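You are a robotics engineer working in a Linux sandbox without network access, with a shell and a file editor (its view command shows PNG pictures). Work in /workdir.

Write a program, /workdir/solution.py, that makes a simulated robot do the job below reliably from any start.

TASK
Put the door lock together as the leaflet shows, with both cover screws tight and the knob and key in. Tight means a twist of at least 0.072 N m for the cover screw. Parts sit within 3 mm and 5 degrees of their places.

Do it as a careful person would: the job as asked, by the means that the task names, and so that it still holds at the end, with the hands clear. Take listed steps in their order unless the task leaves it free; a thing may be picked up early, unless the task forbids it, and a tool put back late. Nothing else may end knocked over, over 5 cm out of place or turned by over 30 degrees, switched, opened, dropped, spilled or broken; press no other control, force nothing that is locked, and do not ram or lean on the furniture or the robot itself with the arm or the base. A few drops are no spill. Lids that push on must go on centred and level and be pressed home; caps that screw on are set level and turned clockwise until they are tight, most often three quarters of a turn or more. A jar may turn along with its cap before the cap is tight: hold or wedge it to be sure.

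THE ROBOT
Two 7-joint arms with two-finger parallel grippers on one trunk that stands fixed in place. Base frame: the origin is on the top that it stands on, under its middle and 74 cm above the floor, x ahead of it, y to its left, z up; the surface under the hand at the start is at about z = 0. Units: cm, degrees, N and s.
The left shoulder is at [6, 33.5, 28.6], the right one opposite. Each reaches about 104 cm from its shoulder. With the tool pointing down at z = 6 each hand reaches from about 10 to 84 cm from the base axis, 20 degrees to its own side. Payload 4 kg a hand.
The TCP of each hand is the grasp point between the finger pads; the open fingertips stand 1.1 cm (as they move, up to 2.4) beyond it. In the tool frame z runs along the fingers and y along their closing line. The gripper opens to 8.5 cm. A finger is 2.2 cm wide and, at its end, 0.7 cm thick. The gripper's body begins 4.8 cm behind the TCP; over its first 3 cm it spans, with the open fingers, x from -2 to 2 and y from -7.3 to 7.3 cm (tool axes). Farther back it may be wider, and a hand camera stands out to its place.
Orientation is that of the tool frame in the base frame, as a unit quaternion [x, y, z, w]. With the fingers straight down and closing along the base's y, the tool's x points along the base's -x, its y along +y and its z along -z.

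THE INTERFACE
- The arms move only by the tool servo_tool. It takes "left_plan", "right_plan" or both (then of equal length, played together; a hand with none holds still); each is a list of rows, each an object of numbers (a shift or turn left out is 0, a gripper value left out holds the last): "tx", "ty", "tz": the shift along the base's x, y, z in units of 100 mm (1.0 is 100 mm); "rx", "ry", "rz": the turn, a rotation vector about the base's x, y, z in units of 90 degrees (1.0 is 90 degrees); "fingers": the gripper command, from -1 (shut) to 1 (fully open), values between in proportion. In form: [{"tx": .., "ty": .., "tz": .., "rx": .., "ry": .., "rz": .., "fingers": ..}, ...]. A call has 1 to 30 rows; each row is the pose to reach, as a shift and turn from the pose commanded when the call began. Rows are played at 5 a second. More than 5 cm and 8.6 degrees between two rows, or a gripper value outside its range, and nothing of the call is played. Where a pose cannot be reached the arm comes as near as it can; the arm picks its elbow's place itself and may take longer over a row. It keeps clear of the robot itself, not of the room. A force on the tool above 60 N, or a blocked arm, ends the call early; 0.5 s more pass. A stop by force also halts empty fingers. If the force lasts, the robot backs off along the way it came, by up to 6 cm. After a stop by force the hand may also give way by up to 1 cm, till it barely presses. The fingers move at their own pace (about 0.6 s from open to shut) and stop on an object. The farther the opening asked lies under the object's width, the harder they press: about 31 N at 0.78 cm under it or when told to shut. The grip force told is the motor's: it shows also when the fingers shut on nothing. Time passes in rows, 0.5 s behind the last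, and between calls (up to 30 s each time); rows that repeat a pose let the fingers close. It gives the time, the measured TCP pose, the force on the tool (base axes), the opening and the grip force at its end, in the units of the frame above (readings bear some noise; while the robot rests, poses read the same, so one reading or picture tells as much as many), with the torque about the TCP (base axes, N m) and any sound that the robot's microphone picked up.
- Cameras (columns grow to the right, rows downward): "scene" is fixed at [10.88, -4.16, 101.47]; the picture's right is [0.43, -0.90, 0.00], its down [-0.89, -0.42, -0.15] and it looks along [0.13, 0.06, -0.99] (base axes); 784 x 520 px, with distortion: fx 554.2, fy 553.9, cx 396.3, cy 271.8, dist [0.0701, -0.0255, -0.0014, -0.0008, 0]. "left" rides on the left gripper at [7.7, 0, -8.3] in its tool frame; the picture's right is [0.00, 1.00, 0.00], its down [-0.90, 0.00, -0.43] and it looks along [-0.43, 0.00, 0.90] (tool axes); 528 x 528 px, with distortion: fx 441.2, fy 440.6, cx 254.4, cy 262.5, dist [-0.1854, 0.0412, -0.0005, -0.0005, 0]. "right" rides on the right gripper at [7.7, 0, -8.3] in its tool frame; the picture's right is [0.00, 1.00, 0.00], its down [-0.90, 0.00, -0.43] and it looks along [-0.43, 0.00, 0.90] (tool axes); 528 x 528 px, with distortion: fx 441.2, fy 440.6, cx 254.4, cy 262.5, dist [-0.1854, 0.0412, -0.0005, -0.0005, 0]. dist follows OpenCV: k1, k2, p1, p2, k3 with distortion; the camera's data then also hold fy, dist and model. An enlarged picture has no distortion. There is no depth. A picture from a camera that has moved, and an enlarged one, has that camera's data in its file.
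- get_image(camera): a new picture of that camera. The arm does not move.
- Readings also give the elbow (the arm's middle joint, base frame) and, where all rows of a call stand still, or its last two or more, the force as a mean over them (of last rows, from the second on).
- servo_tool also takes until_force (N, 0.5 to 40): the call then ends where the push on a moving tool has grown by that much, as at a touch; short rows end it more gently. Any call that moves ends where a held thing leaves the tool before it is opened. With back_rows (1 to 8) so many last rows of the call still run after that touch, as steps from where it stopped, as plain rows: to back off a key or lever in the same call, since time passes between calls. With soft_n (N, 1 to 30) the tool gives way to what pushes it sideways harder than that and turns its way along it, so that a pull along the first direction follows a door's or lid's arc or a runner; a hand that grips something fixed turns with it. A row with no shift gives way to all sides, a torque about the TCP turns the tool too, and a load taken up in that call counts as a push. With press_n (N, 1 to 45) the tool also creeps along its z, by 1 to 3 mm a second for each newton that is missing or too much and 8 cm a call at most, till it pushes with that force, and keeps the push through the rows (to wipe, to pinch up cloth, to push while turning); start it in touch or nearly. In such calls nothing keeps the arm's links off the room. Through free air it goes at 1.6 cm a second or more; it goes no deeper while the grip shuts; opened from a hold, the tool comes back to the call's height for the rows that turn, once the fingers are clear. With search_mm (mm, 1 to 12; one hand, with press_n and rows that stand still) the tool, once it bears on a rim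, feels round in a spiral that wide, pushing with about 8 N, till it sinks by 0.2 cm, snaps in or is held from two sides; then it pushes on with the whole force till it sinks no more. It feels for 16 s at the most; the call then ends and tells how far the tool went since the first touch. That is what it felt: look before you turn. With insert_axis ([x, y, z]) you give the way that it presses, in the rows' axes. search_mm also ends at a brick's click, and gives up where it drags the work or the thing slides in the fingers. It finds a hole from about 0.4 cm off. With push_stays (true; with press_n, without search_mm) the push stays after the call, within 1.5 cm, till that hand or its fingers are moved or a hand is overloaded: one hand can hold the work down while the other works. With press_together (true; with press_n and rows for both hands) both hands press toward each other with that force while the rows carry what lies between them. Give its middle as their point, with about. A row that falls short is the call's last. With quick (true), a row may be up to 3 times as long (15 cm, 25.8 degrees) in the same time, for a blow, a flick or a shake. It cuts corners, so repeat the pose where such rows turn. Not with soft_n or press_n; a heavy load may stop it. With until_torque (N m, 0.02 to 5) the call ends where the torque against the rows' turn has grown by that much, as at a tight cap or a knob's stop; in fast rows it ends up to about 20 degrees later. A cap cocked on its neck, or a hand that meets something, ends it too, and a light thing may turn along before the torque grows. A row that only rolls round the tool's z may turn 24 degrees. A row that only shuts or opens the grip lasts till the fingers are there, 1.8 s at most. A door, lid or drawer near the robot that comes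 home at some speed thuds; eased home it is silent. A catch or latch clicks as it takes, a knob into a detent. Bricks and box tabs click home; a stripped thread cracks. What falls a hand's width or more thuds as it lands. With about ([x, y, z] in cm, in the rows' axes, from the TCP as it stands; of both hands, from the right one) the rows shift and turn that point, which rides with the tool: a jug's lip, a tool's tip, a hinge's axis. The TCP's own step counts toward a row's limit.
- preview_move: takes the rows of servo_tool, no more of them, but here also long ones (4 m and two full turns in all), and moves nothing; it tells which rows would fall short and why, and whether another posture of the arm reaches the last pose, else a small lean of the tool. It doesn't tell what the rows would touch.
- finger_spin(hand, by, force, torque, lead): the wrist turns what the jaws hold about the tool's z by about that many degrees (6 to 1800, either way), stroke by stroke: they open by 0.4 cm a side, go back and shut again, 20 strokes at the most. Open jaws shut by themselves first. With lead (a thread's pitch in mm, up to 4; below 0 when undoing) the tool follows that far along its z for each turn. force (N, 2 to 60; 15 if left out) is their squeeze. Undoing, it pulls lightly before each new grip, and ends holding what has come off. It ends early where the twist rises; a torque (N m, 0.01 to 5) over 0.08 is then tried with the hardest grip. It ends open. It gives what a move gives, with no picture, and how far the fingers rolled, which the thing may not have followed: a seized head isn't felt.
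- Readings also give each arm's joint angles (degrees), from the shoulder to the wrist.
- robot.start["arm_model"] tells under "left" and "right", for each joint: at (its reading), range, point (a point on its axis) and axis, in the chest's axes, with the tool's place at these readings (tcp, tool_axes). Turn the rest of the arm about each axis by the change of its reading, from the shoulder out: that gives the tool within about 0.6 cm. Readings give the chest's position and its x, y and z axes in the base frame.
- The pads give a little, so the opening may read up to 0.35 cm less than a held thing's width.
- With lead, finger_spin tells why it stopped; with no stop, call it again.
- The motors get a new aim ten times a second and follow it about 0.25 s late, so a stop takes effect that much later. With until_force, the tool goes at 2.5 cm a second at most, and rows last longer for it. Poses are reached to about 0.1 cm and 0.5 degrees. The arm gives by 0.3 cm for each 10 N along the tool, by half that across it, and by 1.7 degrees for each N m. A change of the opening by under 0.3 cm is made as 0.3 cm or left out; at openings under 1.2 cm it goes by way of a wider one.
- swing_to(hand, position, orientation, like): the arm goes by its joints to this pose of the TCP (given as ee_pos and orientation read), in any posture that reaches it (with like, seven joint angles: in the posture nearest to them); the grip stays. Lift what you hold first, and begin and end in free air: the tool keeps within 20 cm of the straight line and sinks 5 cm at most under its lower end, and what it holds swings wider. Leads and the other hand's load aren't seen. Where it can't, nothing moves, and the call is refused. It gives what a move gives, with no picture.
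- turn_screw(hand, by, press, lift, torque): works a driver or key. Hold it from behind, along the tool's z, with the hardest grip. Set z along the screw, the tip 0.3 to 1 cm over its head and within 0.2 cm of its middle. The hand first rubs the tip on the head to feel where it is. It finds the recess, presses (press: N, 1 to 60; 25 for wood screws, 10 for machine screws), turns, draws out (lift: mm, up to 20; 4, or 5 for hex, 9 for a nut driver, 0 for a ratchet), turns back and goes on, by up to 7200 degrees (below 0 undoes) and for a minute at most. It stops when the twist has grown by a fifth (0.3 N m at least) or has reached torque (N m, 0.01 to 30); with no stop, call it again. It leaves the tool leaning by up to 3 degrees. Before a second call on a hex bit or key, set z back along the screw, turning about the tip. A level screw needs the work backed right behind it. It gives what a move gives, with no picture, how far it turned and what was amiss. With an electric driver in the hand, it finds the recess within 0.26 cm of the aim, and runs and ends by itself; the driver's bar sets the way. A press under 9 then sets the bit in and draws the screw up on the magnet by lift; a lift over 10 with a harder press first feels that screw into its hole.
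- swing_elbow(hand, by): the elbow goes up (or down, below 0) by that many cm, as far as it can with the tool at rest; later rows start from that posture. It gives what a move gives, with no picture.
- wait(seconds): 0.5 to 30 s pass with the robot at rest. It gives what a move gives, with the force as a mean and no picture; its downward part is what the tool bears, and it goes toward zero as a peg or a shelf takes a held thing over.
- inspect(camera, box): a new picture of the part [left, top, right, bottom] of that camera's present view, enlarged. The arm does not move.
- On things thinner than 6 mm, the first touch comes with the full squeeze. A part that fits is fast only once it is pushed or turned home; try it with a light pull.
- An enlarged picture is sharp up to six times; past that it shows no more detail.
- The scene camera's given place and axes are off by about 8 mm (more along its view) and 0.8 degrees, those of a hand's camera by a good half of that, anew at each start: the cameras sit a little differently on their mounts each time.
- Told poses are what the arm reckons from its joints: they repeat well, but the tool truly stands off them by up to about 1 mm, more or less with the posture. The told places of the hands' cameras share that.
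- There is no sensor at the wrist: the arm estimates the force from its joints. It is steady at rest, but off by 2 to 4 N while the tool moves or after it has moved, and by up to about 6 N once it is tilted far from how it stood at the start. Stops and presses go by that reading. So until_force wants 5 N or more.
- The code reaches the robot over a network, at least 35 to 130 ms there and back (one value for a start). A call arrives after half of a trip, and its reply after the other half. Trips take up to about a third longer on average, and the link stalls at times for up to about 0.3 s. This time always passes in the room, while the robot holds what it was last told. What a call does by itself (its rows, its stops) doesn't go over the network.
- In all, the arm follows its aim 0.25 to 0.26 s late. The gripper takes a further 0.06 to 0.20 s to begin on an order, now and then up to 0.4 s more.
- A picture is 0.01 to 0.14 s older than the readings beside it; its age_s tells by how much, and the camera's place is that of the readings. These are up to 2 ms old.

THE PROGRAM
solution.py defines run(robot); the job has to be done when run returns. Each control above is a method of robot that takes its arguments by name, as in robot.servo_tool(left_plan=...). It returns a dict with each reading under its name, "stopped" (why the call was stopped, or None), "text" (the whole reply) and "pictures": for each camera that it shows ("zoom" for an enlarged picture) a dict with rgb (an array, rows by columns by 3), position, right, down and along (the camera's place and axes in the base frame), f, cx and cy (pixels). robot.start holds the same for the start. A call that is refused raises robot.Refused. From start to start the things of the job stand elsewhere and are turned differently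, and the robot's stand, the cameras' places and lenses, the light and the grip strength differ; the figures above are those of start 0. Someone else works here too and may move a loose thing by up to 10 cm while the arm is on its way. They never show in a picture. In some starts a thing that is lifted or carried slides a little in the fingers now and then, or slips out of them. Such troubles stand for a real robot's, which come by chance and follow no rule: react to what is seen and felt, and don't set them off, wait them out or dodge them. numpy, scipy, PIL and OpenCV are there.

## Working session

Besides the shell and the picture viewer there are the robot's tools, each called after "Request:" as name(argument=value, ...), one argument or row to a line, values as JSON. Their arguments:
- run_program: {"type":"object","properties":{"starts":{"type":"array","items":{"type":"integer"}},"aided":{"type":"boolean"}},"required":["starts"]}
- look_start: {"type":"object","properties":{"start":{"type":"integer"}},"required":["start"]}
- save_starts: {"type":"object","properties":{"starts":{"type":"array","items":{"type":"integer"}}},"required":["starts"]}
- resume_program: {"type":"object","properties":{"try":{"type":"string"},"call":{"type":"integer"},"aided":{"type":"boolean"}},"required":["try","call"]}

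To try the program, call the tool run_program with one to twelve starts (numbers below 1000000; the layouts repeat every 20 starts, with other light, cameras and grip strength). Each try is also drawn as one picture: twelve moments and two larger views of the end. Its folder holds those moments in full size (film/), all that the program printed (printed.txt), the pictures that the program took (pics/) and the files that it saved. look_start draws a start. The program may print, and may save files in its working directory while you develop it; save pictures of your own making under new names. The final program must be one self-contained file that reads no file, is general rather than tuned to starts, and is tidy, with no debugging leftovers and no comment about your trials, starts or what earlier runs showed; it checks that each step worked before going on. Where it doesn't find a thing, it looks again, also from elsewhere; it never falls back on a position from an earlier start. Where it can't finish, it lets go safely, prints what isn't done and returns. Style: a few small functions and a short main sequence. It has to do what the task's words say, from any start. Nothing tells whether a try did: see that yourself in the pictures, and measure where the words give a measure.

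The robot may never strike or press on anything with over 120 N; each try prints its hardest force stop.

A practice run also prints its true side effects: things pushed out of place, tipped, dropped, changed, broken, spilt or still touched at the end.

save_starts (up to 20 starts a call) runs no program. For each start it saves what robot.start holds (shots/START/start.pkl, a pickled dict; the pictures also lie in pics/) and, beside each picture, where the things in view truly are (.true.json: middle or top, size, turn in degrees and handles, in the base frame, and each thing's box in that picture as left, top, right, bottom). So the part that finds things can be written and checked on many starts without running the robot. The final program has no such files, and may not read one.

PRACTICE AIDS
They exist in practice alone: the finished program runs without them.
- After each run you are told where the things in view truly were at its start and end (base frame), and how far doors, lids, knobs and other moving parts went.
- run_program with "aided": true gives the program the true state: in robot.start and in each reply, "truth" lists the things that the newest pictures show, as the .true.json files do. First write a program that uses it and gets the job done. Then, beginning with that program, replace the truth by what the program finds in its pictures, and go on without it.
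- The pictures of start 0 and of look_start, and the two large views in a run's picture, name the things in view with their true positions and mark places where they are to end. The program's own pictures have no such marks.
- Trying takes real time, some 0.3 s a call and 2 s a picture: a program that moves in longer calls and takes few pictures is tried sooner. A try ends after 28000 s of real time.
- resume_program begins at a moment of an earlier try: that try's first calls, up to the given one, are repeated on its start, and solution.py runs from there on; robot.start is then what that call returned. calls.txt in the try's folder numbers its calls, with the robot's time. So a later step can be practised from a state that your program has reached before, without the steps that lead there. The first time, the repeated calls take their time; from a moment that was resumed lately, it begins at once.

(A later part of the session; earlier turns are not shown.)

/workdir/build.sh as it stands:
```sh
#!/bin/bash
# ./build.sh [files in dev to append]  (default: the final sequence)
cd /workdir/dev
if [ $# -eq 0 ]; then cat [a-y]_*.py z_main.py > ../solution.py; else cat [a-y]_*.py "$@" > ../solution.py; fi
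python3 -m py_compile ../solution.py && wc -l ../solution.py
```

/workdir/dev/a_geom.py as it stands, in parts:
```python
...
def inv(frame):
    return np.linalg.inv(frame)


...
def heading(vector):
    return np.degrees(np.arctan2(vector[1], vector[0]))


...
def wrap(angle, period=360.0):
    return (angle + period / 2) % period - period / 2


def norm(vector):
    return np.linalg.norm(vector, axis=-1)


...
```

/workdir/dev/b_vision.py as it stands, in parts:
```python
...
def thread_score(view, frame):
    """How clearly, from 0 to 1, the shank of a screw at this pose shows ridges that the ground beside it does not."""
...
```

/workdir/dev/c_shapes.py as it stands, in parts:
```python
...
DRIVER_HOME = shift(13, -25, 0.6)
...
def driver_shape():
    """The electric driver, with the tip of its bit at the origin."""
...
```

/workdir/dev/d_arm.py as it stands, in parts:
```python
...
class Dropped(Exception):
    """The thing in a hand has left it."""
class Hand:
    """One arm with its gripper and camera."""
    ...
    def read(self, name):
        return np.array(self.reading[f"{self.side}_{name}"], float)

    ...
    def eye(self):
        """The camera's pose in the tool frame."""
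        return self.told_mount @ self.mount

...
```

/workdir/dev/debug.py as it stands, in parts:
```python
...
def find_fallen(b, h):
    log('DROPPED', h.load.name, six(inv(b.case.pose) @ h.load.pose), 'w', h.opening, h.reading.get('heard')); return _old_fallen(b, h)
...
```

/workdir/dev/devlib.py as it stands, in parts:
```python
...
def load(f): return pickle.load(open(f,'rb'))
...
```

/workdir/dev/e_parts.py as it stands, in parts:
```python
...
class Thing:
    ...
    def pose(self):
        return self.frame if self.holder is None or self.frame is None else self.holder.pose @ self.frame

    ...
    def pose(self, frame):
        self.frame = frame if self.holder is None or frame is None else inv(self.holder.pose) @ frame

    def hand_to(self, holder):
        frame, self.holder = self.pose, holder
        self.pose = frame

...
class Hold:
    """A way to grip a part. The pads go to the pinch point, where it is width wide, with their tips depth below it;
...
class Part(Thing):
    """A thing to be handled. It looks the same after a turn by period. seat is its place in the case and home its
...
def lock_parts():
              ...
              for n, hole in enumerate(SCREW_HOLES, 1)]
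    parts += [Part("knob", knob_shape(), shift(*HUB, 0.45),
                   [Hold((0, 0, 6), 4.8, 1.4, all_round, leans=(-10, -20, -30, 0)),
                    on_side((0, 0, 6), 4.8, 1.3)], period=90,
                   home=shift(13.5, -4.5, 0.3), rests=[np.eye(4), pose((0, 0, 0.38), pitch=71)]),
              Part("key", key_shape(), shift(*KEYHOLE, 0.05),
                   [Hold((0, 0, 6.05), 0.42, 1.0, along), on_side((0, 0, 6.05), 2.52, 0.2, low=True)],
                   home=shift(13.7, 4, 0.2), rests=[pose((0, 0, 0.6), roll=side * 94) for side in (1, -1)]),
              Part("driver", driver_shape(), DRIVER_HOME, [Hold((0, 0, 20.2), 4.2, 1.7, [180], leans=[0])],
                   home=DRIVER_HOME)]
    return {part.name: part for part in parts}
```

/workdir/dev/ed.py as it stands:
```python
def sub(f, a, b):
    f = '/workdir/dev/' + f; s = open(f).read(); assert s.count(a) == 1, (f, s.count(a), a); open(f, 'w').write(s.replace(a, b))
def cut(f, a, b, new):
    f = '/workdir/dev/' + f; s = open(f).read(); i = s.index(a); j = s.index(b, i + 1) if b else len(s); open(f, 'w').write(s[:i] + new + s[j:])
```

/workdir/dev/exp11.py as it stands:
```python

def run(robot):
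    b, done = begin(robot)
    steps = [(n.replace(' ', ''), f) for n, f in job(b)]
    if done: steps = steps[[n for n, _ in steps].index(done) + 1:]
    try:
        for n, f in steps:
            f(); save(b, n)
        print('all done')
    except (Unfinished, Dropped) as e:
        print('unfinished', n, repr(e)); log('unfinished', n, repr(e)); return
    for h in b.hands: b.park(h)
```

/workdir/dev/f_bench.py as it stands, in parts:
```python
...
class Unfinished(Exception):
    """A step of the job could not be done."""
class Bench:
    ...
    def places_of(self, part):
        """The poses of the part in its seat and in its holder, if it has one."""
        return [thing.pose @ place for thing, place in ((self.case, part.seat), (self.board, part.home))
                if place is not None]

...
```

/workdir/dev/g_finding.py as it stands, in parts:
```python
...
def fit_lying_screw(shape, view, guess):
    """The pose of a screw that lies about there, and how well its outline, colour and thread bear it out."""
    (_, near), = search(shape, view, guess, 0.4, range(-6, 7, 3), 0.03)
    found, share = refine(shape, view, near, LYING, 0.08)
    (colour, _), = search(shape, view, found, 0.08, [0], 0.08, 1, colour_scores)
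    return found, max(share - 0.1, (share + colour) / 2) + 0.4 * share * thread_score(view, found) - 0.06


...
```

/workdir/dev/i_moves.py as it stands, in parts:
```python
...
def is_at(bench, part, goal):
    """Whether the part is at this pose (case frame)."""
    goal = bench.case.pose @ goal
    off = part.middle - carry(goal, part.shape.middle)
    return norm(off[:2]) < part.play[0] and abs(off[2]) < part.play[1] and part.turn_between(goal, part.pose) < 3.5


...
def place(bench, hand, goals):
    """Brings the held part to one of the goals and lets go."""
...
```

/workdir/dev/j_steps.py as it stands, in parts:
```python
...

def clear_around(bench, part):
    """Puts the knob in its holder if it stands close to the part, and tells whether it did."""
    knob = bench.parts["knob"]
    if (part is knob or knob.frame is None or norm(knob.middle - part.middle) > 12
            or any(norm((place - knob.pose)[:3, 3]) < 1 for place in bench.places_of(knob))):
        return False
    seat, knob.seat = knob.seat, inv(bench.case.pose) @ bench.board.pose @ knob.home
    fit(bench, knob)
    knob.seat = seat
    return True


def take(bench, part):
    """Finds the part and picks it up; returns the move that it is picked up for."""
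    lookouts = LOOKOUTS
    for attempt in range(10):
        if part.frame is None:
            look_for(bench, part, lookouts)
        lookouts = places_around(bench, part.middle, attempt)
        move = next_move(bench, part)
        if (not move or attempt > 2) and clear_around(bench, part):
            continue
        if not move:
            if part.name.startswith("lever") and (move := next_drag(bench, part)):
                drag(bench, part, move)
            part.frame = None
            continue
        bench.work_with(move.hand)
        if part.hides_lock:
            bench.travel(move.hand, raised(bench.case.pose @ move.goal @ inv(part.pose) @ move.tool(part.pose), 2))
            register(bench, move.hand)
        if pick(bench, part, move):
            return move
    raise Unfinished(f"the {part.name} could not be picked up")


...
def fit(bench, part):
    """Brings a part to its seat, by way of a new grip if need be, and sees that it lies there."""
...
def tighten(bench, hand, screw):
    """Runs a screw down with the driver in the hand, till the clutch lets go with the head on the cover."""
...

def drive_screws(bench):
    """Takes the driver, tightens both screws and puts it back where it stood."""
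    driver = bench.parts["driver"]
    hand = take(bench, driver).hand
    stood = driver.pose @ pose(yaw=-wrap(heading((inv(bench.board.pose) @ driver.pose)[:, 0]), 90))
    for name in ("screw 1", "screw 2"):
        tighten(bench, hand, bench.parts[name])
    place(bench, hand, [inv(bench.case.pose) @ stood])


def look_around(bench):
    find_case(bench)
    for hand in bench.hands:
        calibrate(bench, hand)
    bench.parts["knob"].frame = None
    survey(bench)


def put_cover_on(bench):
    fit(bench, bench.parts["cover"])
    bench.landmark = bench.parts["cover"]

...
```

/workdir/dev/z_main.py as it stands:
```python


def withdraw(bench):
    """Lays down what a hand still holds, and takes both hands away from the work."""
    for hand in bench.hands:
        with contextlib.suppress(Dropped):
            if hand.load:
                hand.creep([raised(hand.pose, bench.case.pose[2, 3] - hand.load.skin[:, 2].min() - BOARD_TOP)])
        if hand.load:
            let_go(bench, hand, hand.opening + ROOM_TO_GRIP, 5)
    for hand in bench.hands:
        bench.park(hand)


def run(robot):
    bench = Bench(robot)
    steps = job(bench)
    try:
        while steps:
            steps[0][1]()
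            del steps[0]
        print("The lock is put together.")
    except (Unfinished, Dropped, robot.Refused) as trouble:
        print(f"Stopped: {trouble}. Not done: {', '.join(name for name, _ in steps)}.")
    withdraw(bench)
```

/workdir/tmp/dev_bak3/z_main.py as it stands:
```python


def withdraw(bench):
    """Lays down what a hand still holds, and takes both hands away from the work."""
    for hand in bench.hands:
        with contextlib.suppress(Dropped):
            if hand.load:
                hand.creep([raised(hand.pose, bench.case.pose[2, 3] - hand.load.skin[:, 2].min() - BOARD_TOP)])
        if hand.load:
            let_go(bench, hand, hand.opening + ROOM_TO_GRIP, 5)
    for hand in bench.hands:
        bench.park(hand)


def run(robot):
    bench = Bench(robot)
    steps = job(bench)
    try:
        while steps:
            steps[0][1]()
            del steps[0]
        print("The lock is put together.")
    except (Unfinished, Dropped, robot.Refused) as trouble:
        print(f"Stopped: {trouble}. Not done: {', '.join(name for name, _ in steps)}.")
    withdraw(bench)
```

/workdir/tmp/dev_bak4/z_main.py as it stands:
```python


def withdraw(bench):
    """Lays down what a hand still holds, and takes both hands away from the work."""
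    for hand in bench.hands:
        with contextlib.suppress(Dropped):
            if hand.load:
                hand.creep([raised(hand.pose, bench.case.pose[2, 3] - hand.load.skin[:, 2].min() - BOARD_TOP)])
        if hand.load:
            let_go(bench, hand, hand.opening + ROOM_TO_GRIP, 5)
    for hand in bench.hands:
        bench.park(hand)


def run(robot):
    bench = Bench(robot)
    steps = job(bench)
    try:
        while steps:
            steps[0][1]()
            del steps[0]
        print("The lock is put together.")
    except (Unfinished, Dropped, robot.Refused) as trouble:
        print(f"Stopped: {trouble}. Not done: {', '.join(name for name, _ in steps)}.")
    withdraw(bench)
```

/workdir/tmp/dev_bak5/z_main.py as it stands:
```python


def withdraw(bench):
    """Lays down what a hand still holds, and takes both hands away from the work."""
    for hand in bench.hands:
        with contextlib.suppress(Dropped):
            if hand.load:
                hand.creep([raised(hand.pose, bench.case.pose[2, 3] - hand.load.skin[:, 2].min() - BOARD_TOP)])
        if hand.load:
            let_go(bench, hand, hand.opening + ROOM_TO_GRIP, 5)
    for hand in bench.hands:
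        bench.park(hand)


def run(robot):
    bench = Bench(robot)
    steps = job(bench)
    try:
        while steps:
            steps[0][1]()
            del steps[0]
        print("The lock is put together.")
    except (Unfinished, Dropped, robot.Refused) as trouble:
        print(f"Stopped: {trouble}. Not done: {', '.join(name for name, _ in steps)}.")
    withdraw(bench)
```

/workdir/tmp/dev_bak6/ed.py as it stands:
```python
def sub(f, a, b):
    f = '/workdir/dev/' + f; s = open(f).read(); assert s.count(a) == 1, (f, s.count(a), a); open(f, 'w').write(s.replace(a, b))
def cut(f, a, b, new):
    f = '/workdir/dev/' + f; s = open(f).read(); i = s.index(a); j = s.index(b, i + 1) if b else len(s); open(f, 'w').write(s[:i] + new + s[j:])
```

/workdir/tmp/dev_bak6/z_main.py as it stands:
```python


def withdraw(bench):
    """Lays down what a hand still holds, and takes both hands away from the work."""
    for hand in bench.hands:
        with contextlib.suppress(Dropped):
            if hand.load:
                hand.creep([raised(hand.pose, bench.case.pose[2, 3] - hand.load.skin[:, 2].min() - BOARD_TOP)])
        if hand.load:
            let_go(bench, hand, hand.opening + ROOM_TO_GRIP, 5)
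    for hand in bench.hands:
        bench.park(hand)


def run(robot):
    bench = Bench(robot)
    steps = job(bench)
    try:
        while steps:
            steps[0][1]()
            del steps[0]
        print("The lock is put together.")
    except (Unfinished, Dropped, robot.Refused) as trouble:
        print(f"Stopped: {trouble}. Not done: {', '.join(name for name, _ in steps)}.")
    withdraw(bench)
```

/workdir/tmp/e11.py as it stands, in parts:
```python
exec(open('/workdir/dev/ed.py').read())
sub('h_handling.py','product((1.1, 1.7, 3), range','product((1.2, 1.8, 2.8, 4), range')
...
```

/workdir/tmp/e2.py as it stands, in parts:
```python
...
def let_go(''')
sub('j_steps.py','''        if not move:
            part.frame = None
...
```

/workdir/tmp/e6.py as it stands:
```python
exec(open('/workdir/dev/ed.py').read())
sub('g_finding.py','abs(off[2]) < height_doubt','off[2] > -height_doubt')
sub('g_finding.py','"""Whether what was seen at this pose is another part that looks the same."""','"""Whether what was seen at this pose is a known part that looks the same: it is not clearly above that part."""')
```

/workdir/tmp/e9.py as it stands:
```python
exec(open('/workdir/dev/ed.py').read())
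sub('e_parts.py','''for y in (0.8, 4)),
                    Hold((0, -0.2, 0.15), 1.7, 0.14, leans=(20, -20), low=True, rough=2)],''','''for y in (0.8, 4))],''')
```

View /workdir/tmp/m.png

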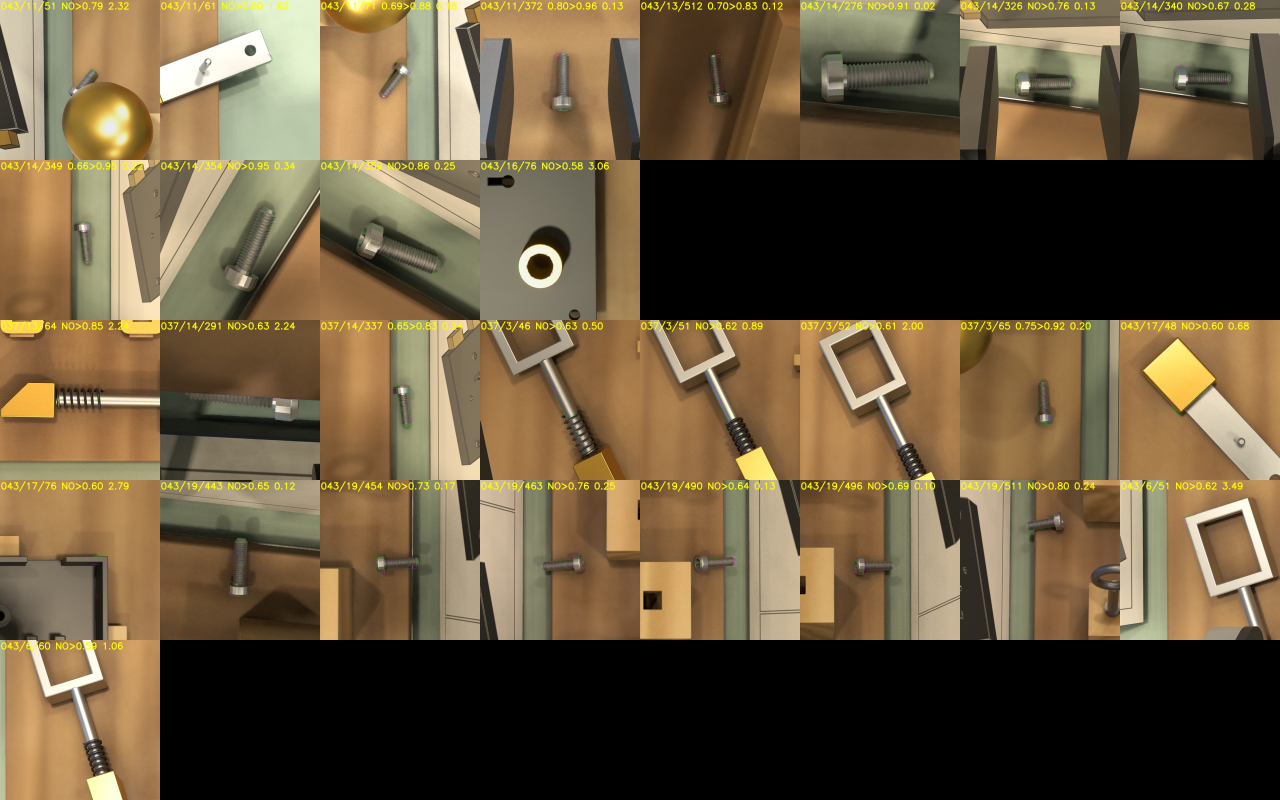

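```bash
cd /workdir; python3 - <<'EOF'
exec(open('/workdir/dev/ed.py').read())
sub('g_finding.py','max(share - 0.1, (share + colour) / 2) + 0.4 * share * thread_score(view, found) - 0.06','(share + colour) / 2 + 0.45 * share * thread_score(view, found) - 0.07')
EOF
./build.sh; (python3 dev/t55.py 1 'runs/043_start1[1346]' 'runs/035_*' & python3 dev/t55.py 2 'runs/043_start1[789]' 'runs/043_start6' 'runs/037_*'; wait); python3 -c "
import cv2,numpy as np
cv2.imwrite('tmp/m.png',np.vstack([cv2.imread('tmp/m1.png'),cv2.imread('tmp/m2.png')]))"
```

```text
1920 ../solution.py
205 12 108.48121452331543
314 31 211.55129194259644
```

View /workdir/tmp/m.png

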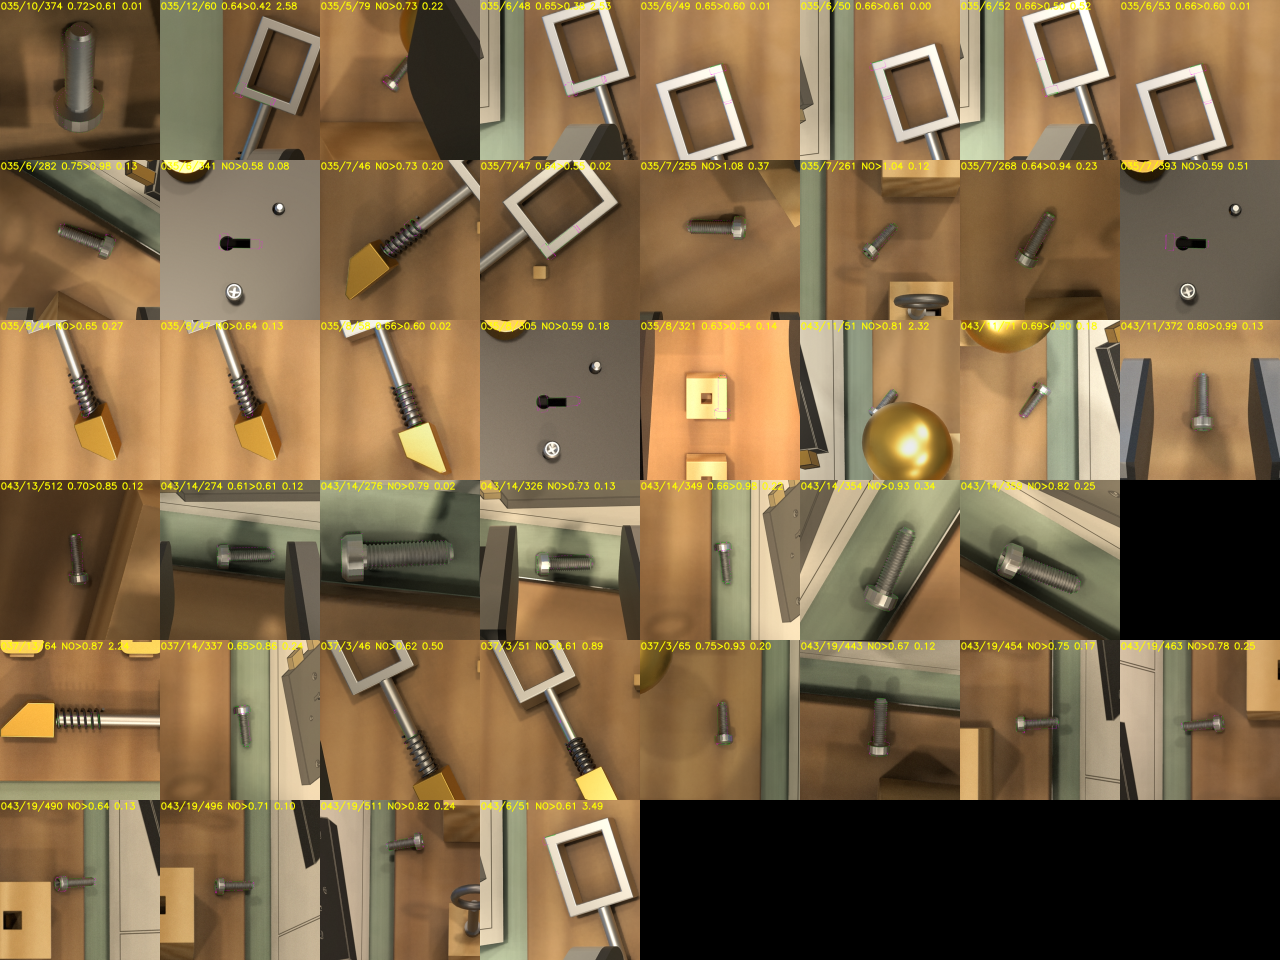

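```bash
cd /workdir; for r in runs/0*_start*; do if [ -f $r/log.txt ] && ! grep -q "drops.txt" $r/solution.py; then grep -h -E "held thing left|DROPPED" $r/log.txt | grep DROPPED | cut -c1-75 | sed "s|^|${r#runs/} |"; fi; done; for r in runs/0*_start*; do if [ -f $r/log.txt ] && ! grep -q "drops.txt" $r/solution.py; then awk '/PLAN/{n=$3} /pick True/{print n}' $r/log.txt; fi; done | sort | uniq -c; grep -l "Dropped" runs/*/printed.txt
```

```text
023_start6 [335] DROPPED screw 1 13.74 -17.02 1.92 | -27.7 78.1 32.1 w 0.0 None
024_start6 [429] DROPPED screw 1 -0.81 3.46 2.29 | 6.2 3.6 -85.3 w 0.0 None
030_start7 [77] DROPPED dead bolt -13.42 14.63 4.00 | -0.0 -0.2 -174.3 w 0.0 None
030_start7 [97] DROPPED dead bolt 1.63 2.64 4.36 | 0.3 0.1 52.0 w 0.0 None
033_start2 [117] DROPPED lever 1 -2.44 0.05 4.51 | 0.1 0.0 -0.1 w 0.0 thud
033_start7 [149] DROPPED lever 3 -3.38 19.14 3.46 | 0.3 0.1 0.3 w 0.0 None
033_start7 [167] DROPPED lever 3 -1.94 2.90 3.94 | 0.4 0.1 0.5 w 0.0 None
035_start11 [173] DROPPED lever 2 -2.41 -0.01 4.54 | -0.1 0.1 0.5 w 0.0 None
036_start11 [87] DROPPED dead bolt -2.35 -0.06 4.64 | -0.3 -0.3 0.1 w 0.0 None
036_start15 [90] DROPPED dead bolt -1.63 11.62 3.50 | 0.3 0.0 62.5 w 0.0 None
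037_start13 [145] DROPPED lever 1 4.35 12.09 8.89 | 0.1 -0.0 0.1 w 0.0 thud
037_start13 [172] DROPPED lever 1 3.82 15.86 1.79 | -1.0 0.2 -0.4 w 0.0 None
037_start13 [202] DROPPED lever 1 5.37 15.69 1.82 | -1.9 0.3 5.4 w 0.0 None
037_start13 [305] DROPPED lever 3 -6.65 27.83 3.09 | 0.1 -0.1 0.1 w 0.0 None
043_start11 [264] DROPPED cover -1.94 -9.79 4.32 | -0.4 -0.2 -0.2 w 0.0 None
043_start13 [179] DROPPED dead bolt -13.58 8.10 6.05 | -1.0 -23.4 -1.7 w 0.0 None
043_start13 [339] DROPPED follower 2.37 -2.69 2.22 | -0.1 0.4 -0.2 w 0.0 None
043_start13 [450] DROPPED screw 1 6.11 -23.16 11.88 | 27.9 79.5 -31.6 w 0.0 None
     46 cover
     66 dead
     26 driver
     49 follower
     22 key
     25 knob
     50 latch
    167 lever
    143 screw
runs/023_start6/printed.txt
```

```bash
cd /workdir; cat dev/exp12.py; cat drops.txt seed.txt last.txt; python3 - <<'EOF'
exec(open('/workdir/dev/ed.py').read())
cut('j_steps.py','def clear_around(','def take(','''def in_holder(bench, part):
    """The part's pose in its holder, in the case's frame."""
    return inv(bench.case.pose) @ bench.board.pose @ part.home


def put_away(bench, part):
    seat, part.seat = part.seat, in_holder(bench, part)
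    fit(bench, part)
    part.seat = seat
    part.hand_to(bench.board)


def clear_around(bench, part):
    """Puts the knob in its holder if it stands close to the part, and tells whether it did."""
    knob = bench.parts["knob"]
    if (part is knob or knob.frame is None or norm(knob.middle - part.middle) > 12
            or any(norm((place - knob.pose)[:3, 3]) < 1 for place in bench.places_of(knob))):
        return False
    put_away(bench, knob)
    return True


''')
cut('j_steps.py','def drive_screws(','def look_around(','''def drive_screws(bench):
    """Takes the driver, tightens both screws and puts it back. If it slips, it is stood in its block to start anew."""
    driver, loose = bench.parts["driver"], [bench.parts["screw 1"], bench.parts["screw 2"]]
    for attempt in range(4):
        hand = take(bench, driver).hand
        if attempt == 0:
            stood = inv(bench.board.pose) @ driver.pose
            driver.home = stood @ pose(yaw=-wrap(heading(stood[:, 0]), 90))
        try:
            while loose:
                tighten(bench, hand, loose[0])
                del loose[0]
            return place(bench, hand, [in_holder(bench, driver)])
        except Dropped:
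            find_fallen(bench, hand)
            if not is_at(bench, driver, in_holder(bench, driver)):
                put_away(bench, driver)
    raise Unfinished("the driver keeps slipping out of the hand")


''')
sub('e_parts.py','''              Part("driver", driver_shape(), DRIVER_HOME, [Hold((0, 0, 20.2), 4.2, 1.7, [180], leans=[0])],
                   home=DRIVER_HOME)]''','''              Part("driver", driver_shape(), DRIVER_HOME,
                   [Hold((0, 0, 20.2), 4.2, 1.7, [180], leans=[0]), on_side((0, 0, 18), 4.2, 1.2)], home=DRIVER_HOME,
                   rests=[np.eye(4), *(pose((0, 0, 2.1), pitch=90) @ pose(yaw=roll) for roll in (0, 90, 270))])]''')
EOF
cat > dev/exp17.py <<'EOF'
"""dev only: lets the driver fall once on its way to the lock"""
_old_play = Hand.play
ARMED = [float(open('/workdir/drops.txt').read())]
def _play(h, poses, opening=None, **o):
    if ARMED and h.load and h.load.name == 'driver':
        for i, T in enumerate(poses):
            if norm((T - B[0].board.pose @ DRIVER_HOME)[:2, 3]) > ARMED[0]:
                ARMED.clear(); _old_play(h, poses[:i + 1]); load, h.load = h.load, None
                _old_play(h, [h.pose] * 3, 6.5); _old_play(h, [h.pose] * 3, 0); h.load = load
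                raise Dropped('on purpose')
    return _old_play(h, poses, opening, **o)
Hand.play = _play
EOF
echo 12 > drops.txt; ./build.sh debug.py exp17.py exp11.py; grep "===== screw2" runs/043_start17/log.txt;  echo /workdir/runs/043_start17/state_screw2.pkl > resume.txt
```

```text
import random
DROPS = {}
_old_bring = Bench.bring
def _bring(b, h, T):
    """dev only: the first carry of a chosen part ends with opened fingers"""
    share = DROPS.pop(h.load.name, None)
    if share is None or h.hold.rough: return _old_bring(b, h, T)
    if share < 1:
        if not h.can_follow(route := b.route(h, T)): return _old_bring(b, h, T)
        h.play(route[:max(2, int(share * len(route)))])
    else: _old_bring(b, h, T)
    log('LETTING FALL', h.load.name, six(inv(b.case.pose) @ h.load.pose))
    h.play([h.pose], h.opening + 1.2)
Bench.bring = _bring
def run(robot):
    b, done = begin(robot)
    rng = random.Random(int(abs(robot.start['left_ee_pos'][0]) * 1000) + int(open('/workdir/seed.txt').read()))
    for n in open('/workdir/drops.txt').read().strip().split(','):
        n, p = n.split(':')
        if rng.random() < float(p): DROPS[n] = 1 if rng.random() < .6 else rng.uniform(.3, .8)
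    steps = [(n.replace(' ', ''), f) for n, f in job(b)]
    if done: steps = steps[[n for n, _ in steps].index(done) + 1:]
    last = open('/workdir/last.txt').read().strip()
    try:
        for n, f in steps:
            f(); save(b, n)
            if n == last: break
        print('done')
    except (Unfinished, Dropped) as e:
        print('unfinished', n, repr(e)); log('unfinished', n, repr(e)); return
    for h in b.hands: b.park(h)
dead bolt:0.9,lever 1:0.4,lever 2:0.4,lever 3:0.4,follower:0.5,latch:0.5
1
latch
2041 ../solution.py
[358] ===== screw2 t 539.5
```

Request:
resume_program(
  try="043_start17",
  call=358,
  aided=true,
)

```text
start 17: the program ran to its end; ended at 1069 s after 258 calls; force stops 0; side effects: none; picture: runs/047_start17/film.png
truly, at the start (base frame, cm): dead bolt middle [25.9, 11.2, 1.9], turned 132.0 degrees; lock lever middle [26.0, 21.2, 2.0], turned -90.0 degrees; lock lever middle [32.2, 21.2, 2.0], turned -90.0 degrees; lock lever middle [38.4, 21.2, 2.0], turned -90.0 degrees; latch follower middle [42.8, 12.5, 2.2], turned 15.0 degrees; spring latch middle [49.5, 21.7, 1.9], turned 23.0 degrees; lock cover middle [28.0, -31.0, 2.9], turned -90.0 degrees; door knob middle [49.5, -21.3, 4.8], turned -121.0 degrees; door key middle [47.7, -7.5, 4.8], turned -90.0 degrees; cover screw middle [36.8, -38.2, 1.3], turned 179.0 degrees; cover screw middle [41.5, -19.9, 1.3], turned 98.0 degrees; electric cross screwdriver middle [46.9, -36.5, 16.9], turned -90.0 degrees; way bar (green end pushed in: it drives in; red: o middle [46.4, -36.5, 11.8], slid to 0.5 (shut -0.5, open 0.5); electric cross screwdriver shaft middle [47.0, -36.5, 6.5], turned to -0.0 degrees (shut 0.0, open 360.0); tool block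 middle [47.0, -36.5, 4.5], turned -90.0 degrees; lock leaflet middle [63.7, -11.5, 13.3], turned -90.0 degrees
truly, at the end (base frame, cm): dead bolt middle [31.6, -7.4, 2.3], turned -90.0 degrees; latch follower middle [36.4, -14.2, 2.3], turned -90.0 degrees; spring latch middle [36.3, -9.1, 2.3], turned -90.0 degrees; lock cover middle [33.9, -11.4, 4.0], turned -90.0 degrees; door knob middle [49.5, -21.3, 4.8], turned -121.0 degrees; door key middle [47.7, -7.5, 4.8], turned -90.0 degrees; cover screw middle [31.0, -17.3, 3.3], turned -52.0 degrees; cover screw middle [33.9, -7.0, 3.3], turned 115.0 degrees; tool block middle [46.9, -36.5, 4.5], turned -90.0 degrees; cross screwdriver middle [34.0, -46.5, 2.5], turned 0.0 degrees; electric cross screwdriver shaft middle [40.4, -27.1, 3.1], turned to -0.1 degrees (shut 0.0, open 360.0); washing tub middle [48.5, -67.5, 5.0], turned -90.0 degrees; orange gym shorts middle [49.5, -69.1, 4.1], its own corners (two of the hem, then the upper outer ends) [[53.2, -71.3, 0.6], [52.4, -63.1, 0.6], [52.0, -61.6, 3.2], [60.6, -70.2, 1.9]], the middle of its top edge [50.9, -62.1, 7.6], 17% lying open; way bar (green end pushed in: it drives in; red: o middle [35.4, -25.0, 3.6], slid to -0.5 (shut -0.5, open 0.5); electric cross screwdriver middle [30.8, -23.0, 3.1], turned -113.0 degrees
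truly, parts that move: way bar (green end pushed in: it drives in; red: o slides from -5 (shut) to 5 (open) mm: 5 at the start, -5 to 5 on the way, -5 at the end; electric cross screwdriver shaft turns from 0 (shut) to 360 (open) degrees: -0 at the start, -0.1 to 0.1 on the way, -0.1 at the end
unfinished tightening Unfinished('the driver was not found')
```

```bash
cd /workdir && ls && ls dev && wc -l dev/[a-z]_*.py && cat build.sh && ls runs | tail -15
```

```text
__pycache__
build.sh
call.txt
dev
drops.txt
last.txt
mont.py
part.txt
pics
pk.py
rect.py
resume.txt
runs
seed.txt
shots
sm.py
solution.py
start0
tmp
vf.py
a_geom.py
b_vision.py
c_shapes.py
cal1.py
cal2.py
d_arm.py
debug.py
devlib.py
dimfit.py
dims.py
e_parts.py
ed.py
exp1.py
exp10.py
exp11.py
exp12.py
exp13.py
exp14.py
exp15.py
exp16.py
exp17.py
exp2.py
exp3.py
exp4.py
exp5.py
exp6.py
exp7.py
exp8.py
exp9.py
f_bench.py
fb.py
fit1.py
fit2.py
fit3.py
fit4.py
g_finding.py
h_handling.py
i_moves.py
j_steps.py
k1.py
lib0.py
ov1.py
t1.py
t10.py
t11.py
t12.py
t13.py
t14.py
t15.py
t16.py
t17.py
t18.py
t19.py
t2.py
t20.py
t21.py
t22.py
t23.py
t24.py
t25.py
t26.py
t27.py
t28.py
t29.py
t3.py
t30.py
t31.py
t32.py
t33.py
t34.py
t35.py
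t36.py
t37.py
t38.py
t39.py
t4.py
t40.py
t41.py
t42.py
t43.py
t44.py
t45.py
t46.py
t47.py
t48.py
t49.py
t5.py
t50.py
t51.py
t52.py
t53.py
t54.py
t55.py
t6.py
t7.py
t8.py
t9.py
z_main.py
  208 dev/a_geom.py
  247 dev/b_vision.py
  191 dev/c_shapes.py
  191 dev/d_arm.py
  168 dev/e_parts.py
  122 dev/f_bench.py
  261 dev/g_finding.py
  150 dev/h_handling.py
  195 dev/i_moves.py
  183 dev/j_steps.py
   25 dev/z_main.py
 1941 total
#!/bin/bash
# ./build.sh [files in dev to append]  (default: the final sequence)
cd /workdir/dev
if [ $# -eq 0 ]; then cat [a-y]_*.py z_main.py > ../solution.py; else cat [a-y]_*.py "$@" > ../solution.py; fi
python3 -m py_compile ../solution.py && wc -l ../solution.py
040_start8
041_start8
042_start8
043_start11
043_start13
043_start14
043_start16
043_start17
043_start18
043_start19
043_start6
044_start13
045_start13
046_start13
047_start17
```

```bash
cd /workdir && cat dev/j_steps.py dev/z_main.py
```

```text
# ---------------------------------------------------------------- the steps of the job

SCREW_LENGTH, DRIVEN_TIP = 2.2, 3.12


def places_around(bench, spot, turn=0):
    """Where to look from for a part last seen at this spot, with another order for each turn."""
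    near = spot[:2] + np.roll([(0, 0), *circle(0, 0, 6, 3)], -turn, axis=0)
    return [*near[:3], bench.case.middle[:2], *np.roll(LOOKOUTS, -turn, axis=0)]


def in_holder(bench, part):
    """The part's pose in its holder, in the case's frame."""
    return inv(bench.case.pose) @ bench.board.pose @ part.home


def put_away(bench, part):
    seat, part.seat = part.seat, in_holder(bench, part)
    fit(bench, part)
    part.seat = seat
    part.hand_to(bench.board)


def clear_around(bench, part):
    """Puts the knob in its holder if it stands close to the part, and tells whether it did."""
    knob = bench.parts["knob"]
    if (part is knob or knob.frame is None or norm(knob.middle - part.middle) > 12
            or any(norm((place - knob.pose)[:3, 3]) < 1 for place in bench.places_of(knob))):
        return False
    put_away(bench, knob)
    return True


def take(bench, part):
    """Finds the part and picks it up; returns the move that it is picked up for."""
    lookouts = LOOKOUTS
    for attempt in range(10):
        if part.frame is None:
            look_for(bench, part, lookouts)
        lookouts = places_around(bench, part.middle, attempt)
        move = next_move(bench, part)
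        if (not move or attempt > 2) and clear_around(bench, part):
            continue
        if not move:
            if part.name.startswith("lever") and (move := next_drag(bench, part)):
                drag(bench, part, move)
            part.frame = None
            continue
        bench.work_with(move.hand)
        if part.hides_lock:
            bench.travel(move.hand, raised(bench.case.pose @ move.goal @ inv(part.pose) @ move.tool(part.pose), 2))
            register(bench, move.hand)
        if pick(bench, part, move):
            return move
    raise Unfinished(f"the {part.name} could not be picked up")


def find_fallen(bench, hand):
    """Finds the part that has left the hand: in its seat, if it fell there, or else wherever it lies."""
    part, seat = hand.load, bench.case.pose @ hand.load.seat
    spot, over_seat = part.middle, norm((part.pose - seat)[:2, 3]) < 2
    let_go(bench, hand, hand.hold.width + ROOM_TO_GRIP, 2)
    part.frame = None
    if over_seat:
        part.pose = look_closely(bench, hand, part, seat)
    if part.frame is None:
        look_for(bench, part, places_around(bench, spot))


def find_square(bench, hand):
    """Measures, over the bare board, how the square spindle of the held knob is turned."""
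    knob, spindle = hand.load, spindle_shape()
    for x, y in ((0, 14), (-4, 20), (4, 12)):
        goal = best_goal(bench, hand, [pose((x, y, 4), yaw) for yaw in range(0, 360, 30)])
        bench.bring(hand, tool_for(bench, hand, goal))
        measure(bench, hand)
        view = View(hand.picture(carry(knob.pose, spindle.skin), 0.6), hand.mount)
        found, share = best_fit(locate(spindle, view, [knob.pose], 0.6, range(turn, turn + 15, 3), LYING)
                                for turn in range(0, 90, 15))
        if share > 0.55:
            knob.pose = knob.pose @ pose(yaw=heading((inv(knob.pose) @ found)[:, 0]))
            return


def check_seat(bench, hand, part):
    """Looks where the part lies that has just been let go; if it is not clearly in its seat, looks again."""
    expected = part.frame
    register(bench, hand)
    part.pose, share = examine(bench, hand, part, bench.case.pose @ expected, 0.5)
    if share < SEEN or not is_at(bench, part, part.seat):
        part.frame = None
        part.pose = look_closely(bench, hand, part, bench.case.pose @ expected)


def deliver(bench, move):
    """Brings the held part to its seat. If it does not go in, it is laid back, to be taken in another way."""
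    hand, part = move.hand, move.hand.load
    origin, grip = inv(bench.case.pose) @ part.pose, hand.pose
    try:
        if part.name == "knob":
            find_square(bench, hand)
        place(bench, hand, part.goals())
        check_seat(bench, hand, part)
    except Unfinished:
        part.missed.append((hand, move.hold, grip))
        set_down(bench, hand, origin)


def fit(bench, part):
    """Brings a part to its seat, by way of a new grip if need be, and sees that it lies there."""
    for _ in range(10):
        move = take(bench, part)
        try:
            if norm((move.goal - part.seat)[:2, 3]) > 1:
                set_down(bench, move.hand, move.goal)
            else:
                deliver(bench, move)
        except Dropped:
            find_fallen(bench, move.hand)
        if part.frame is not None and is_at(bench, part, part.seat):
            part.holder, part.frame = bench.case, part.seat
            return
    raise Unfinished(f"the {part.name} could not be fitted")


def tighten(bench, hand, screw):
    """Runs a screw down with the driver in the hand, till the clutch lets go with the head on the cover."""
    head = best_goal(bench, hand, [screw.seat @ pose((0, 0, SCREW_LENGTH), yaw) for yaw in range(0, 360, 20)])
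    for _ in range(4):
        line_up(bench, hand, head, 0, 0, 0.6)
        tight = hand.run_driver()
        measure(bench, hand)
        down = (inv(bench.case.pose) @ hand.load.pose)[2, 3] < DRIVEN_TIP
        hand.move(raised(hand.pose, 2.5), step=1.0)
        if tight and down:
            return
    raise Unfinished(f"{screw.name} is not tight")


def drive_screws(bench):
    """Takes the driver, tightens both screws and puts it back. If it slips, it is stood in its block to start anew."""
    driver, loose = bench.parts["driver"], [bench.parts["screw 1"], bench.parts["screw 2"]]
    for attempt in range(4):
        hand = take(bench, driver).hand
        if attempt == 0:
            stood = inv(bench.board.pose) @ driver.pose
            driver.home = stood @ pose(yaw=-wrap(heading(stood[:, 0]), 90))
        try:
            while loose:
                tighten(bench, hand, loose[0])
                del loose[0]
            return place(bench, hand, [in_holder(bench, driver)])
        except Dropped:
            find_fallen(bench, hand)
            if not is_at(bench, driver, in_holder(bench, driver)):
                put_away(bench, driver)
    raise Unfinished("the driver keeps slipping out of the hand")


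def look_around(bench):
    find_case(bench)
    for hand in bench.hands:
        calibrate(bench, hand)
    bench.parts["knob"].frame = None
    survey(bench)


def put_cover_on(bench):
    fit(bench, bench.parts["cover"])
    bench.landmark = bench.parts["cover"]


def job(bench):
    """The steps in the leaflet's order: what is to be done, and the function that does it."""
    def fitting(*names):
        return [(name, functools.partial(fit, bench, bench.parts[name])) for name in names]

    return [("finding the parts", functools.partial(look_around, bench)),
            *fitting("dead bolt", "lever 1", "lever 2", "lever 3", "follower", "latch"),
            ("cover", functools.partial(put_cover_on, bench)), *fitting("screw 1", "screw 2"),
            ("tightening", functools.partial(drive_screws, bench)), *fitting("knob", "key")]


def withdraw(bench):
    """Lays down what a hand still holds, and takes both hands away from the work."""
    for hand in bench.hands:
        with contextlib.suppress(Dropped):
            if hand.load:
                hand.creep([raised(hand.pose, bench.case.pose[2, 3] - hand.load.skin[:, 2].min() - BOARD_TOP)])
        if hand.load:
            let_go(bench, hand, hand.opening + ROOM_TO_GRIP, 5)
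    for hand in bench.hands:
        bench.park(hand)


def run(robot):
    bench = Bench(robot)
    steps = job(bench)
    try:
        while steps:
            steps[0][1]()
            del steps[0]
        print("The lock is put together.")
    except (Unfinished, Dropped, robot.Refused) as trouble:
        print(f"Stopped: {trouble}. Not done: {', '.join(name for name, _ in steps)}.")
    withdraw(bench)
```

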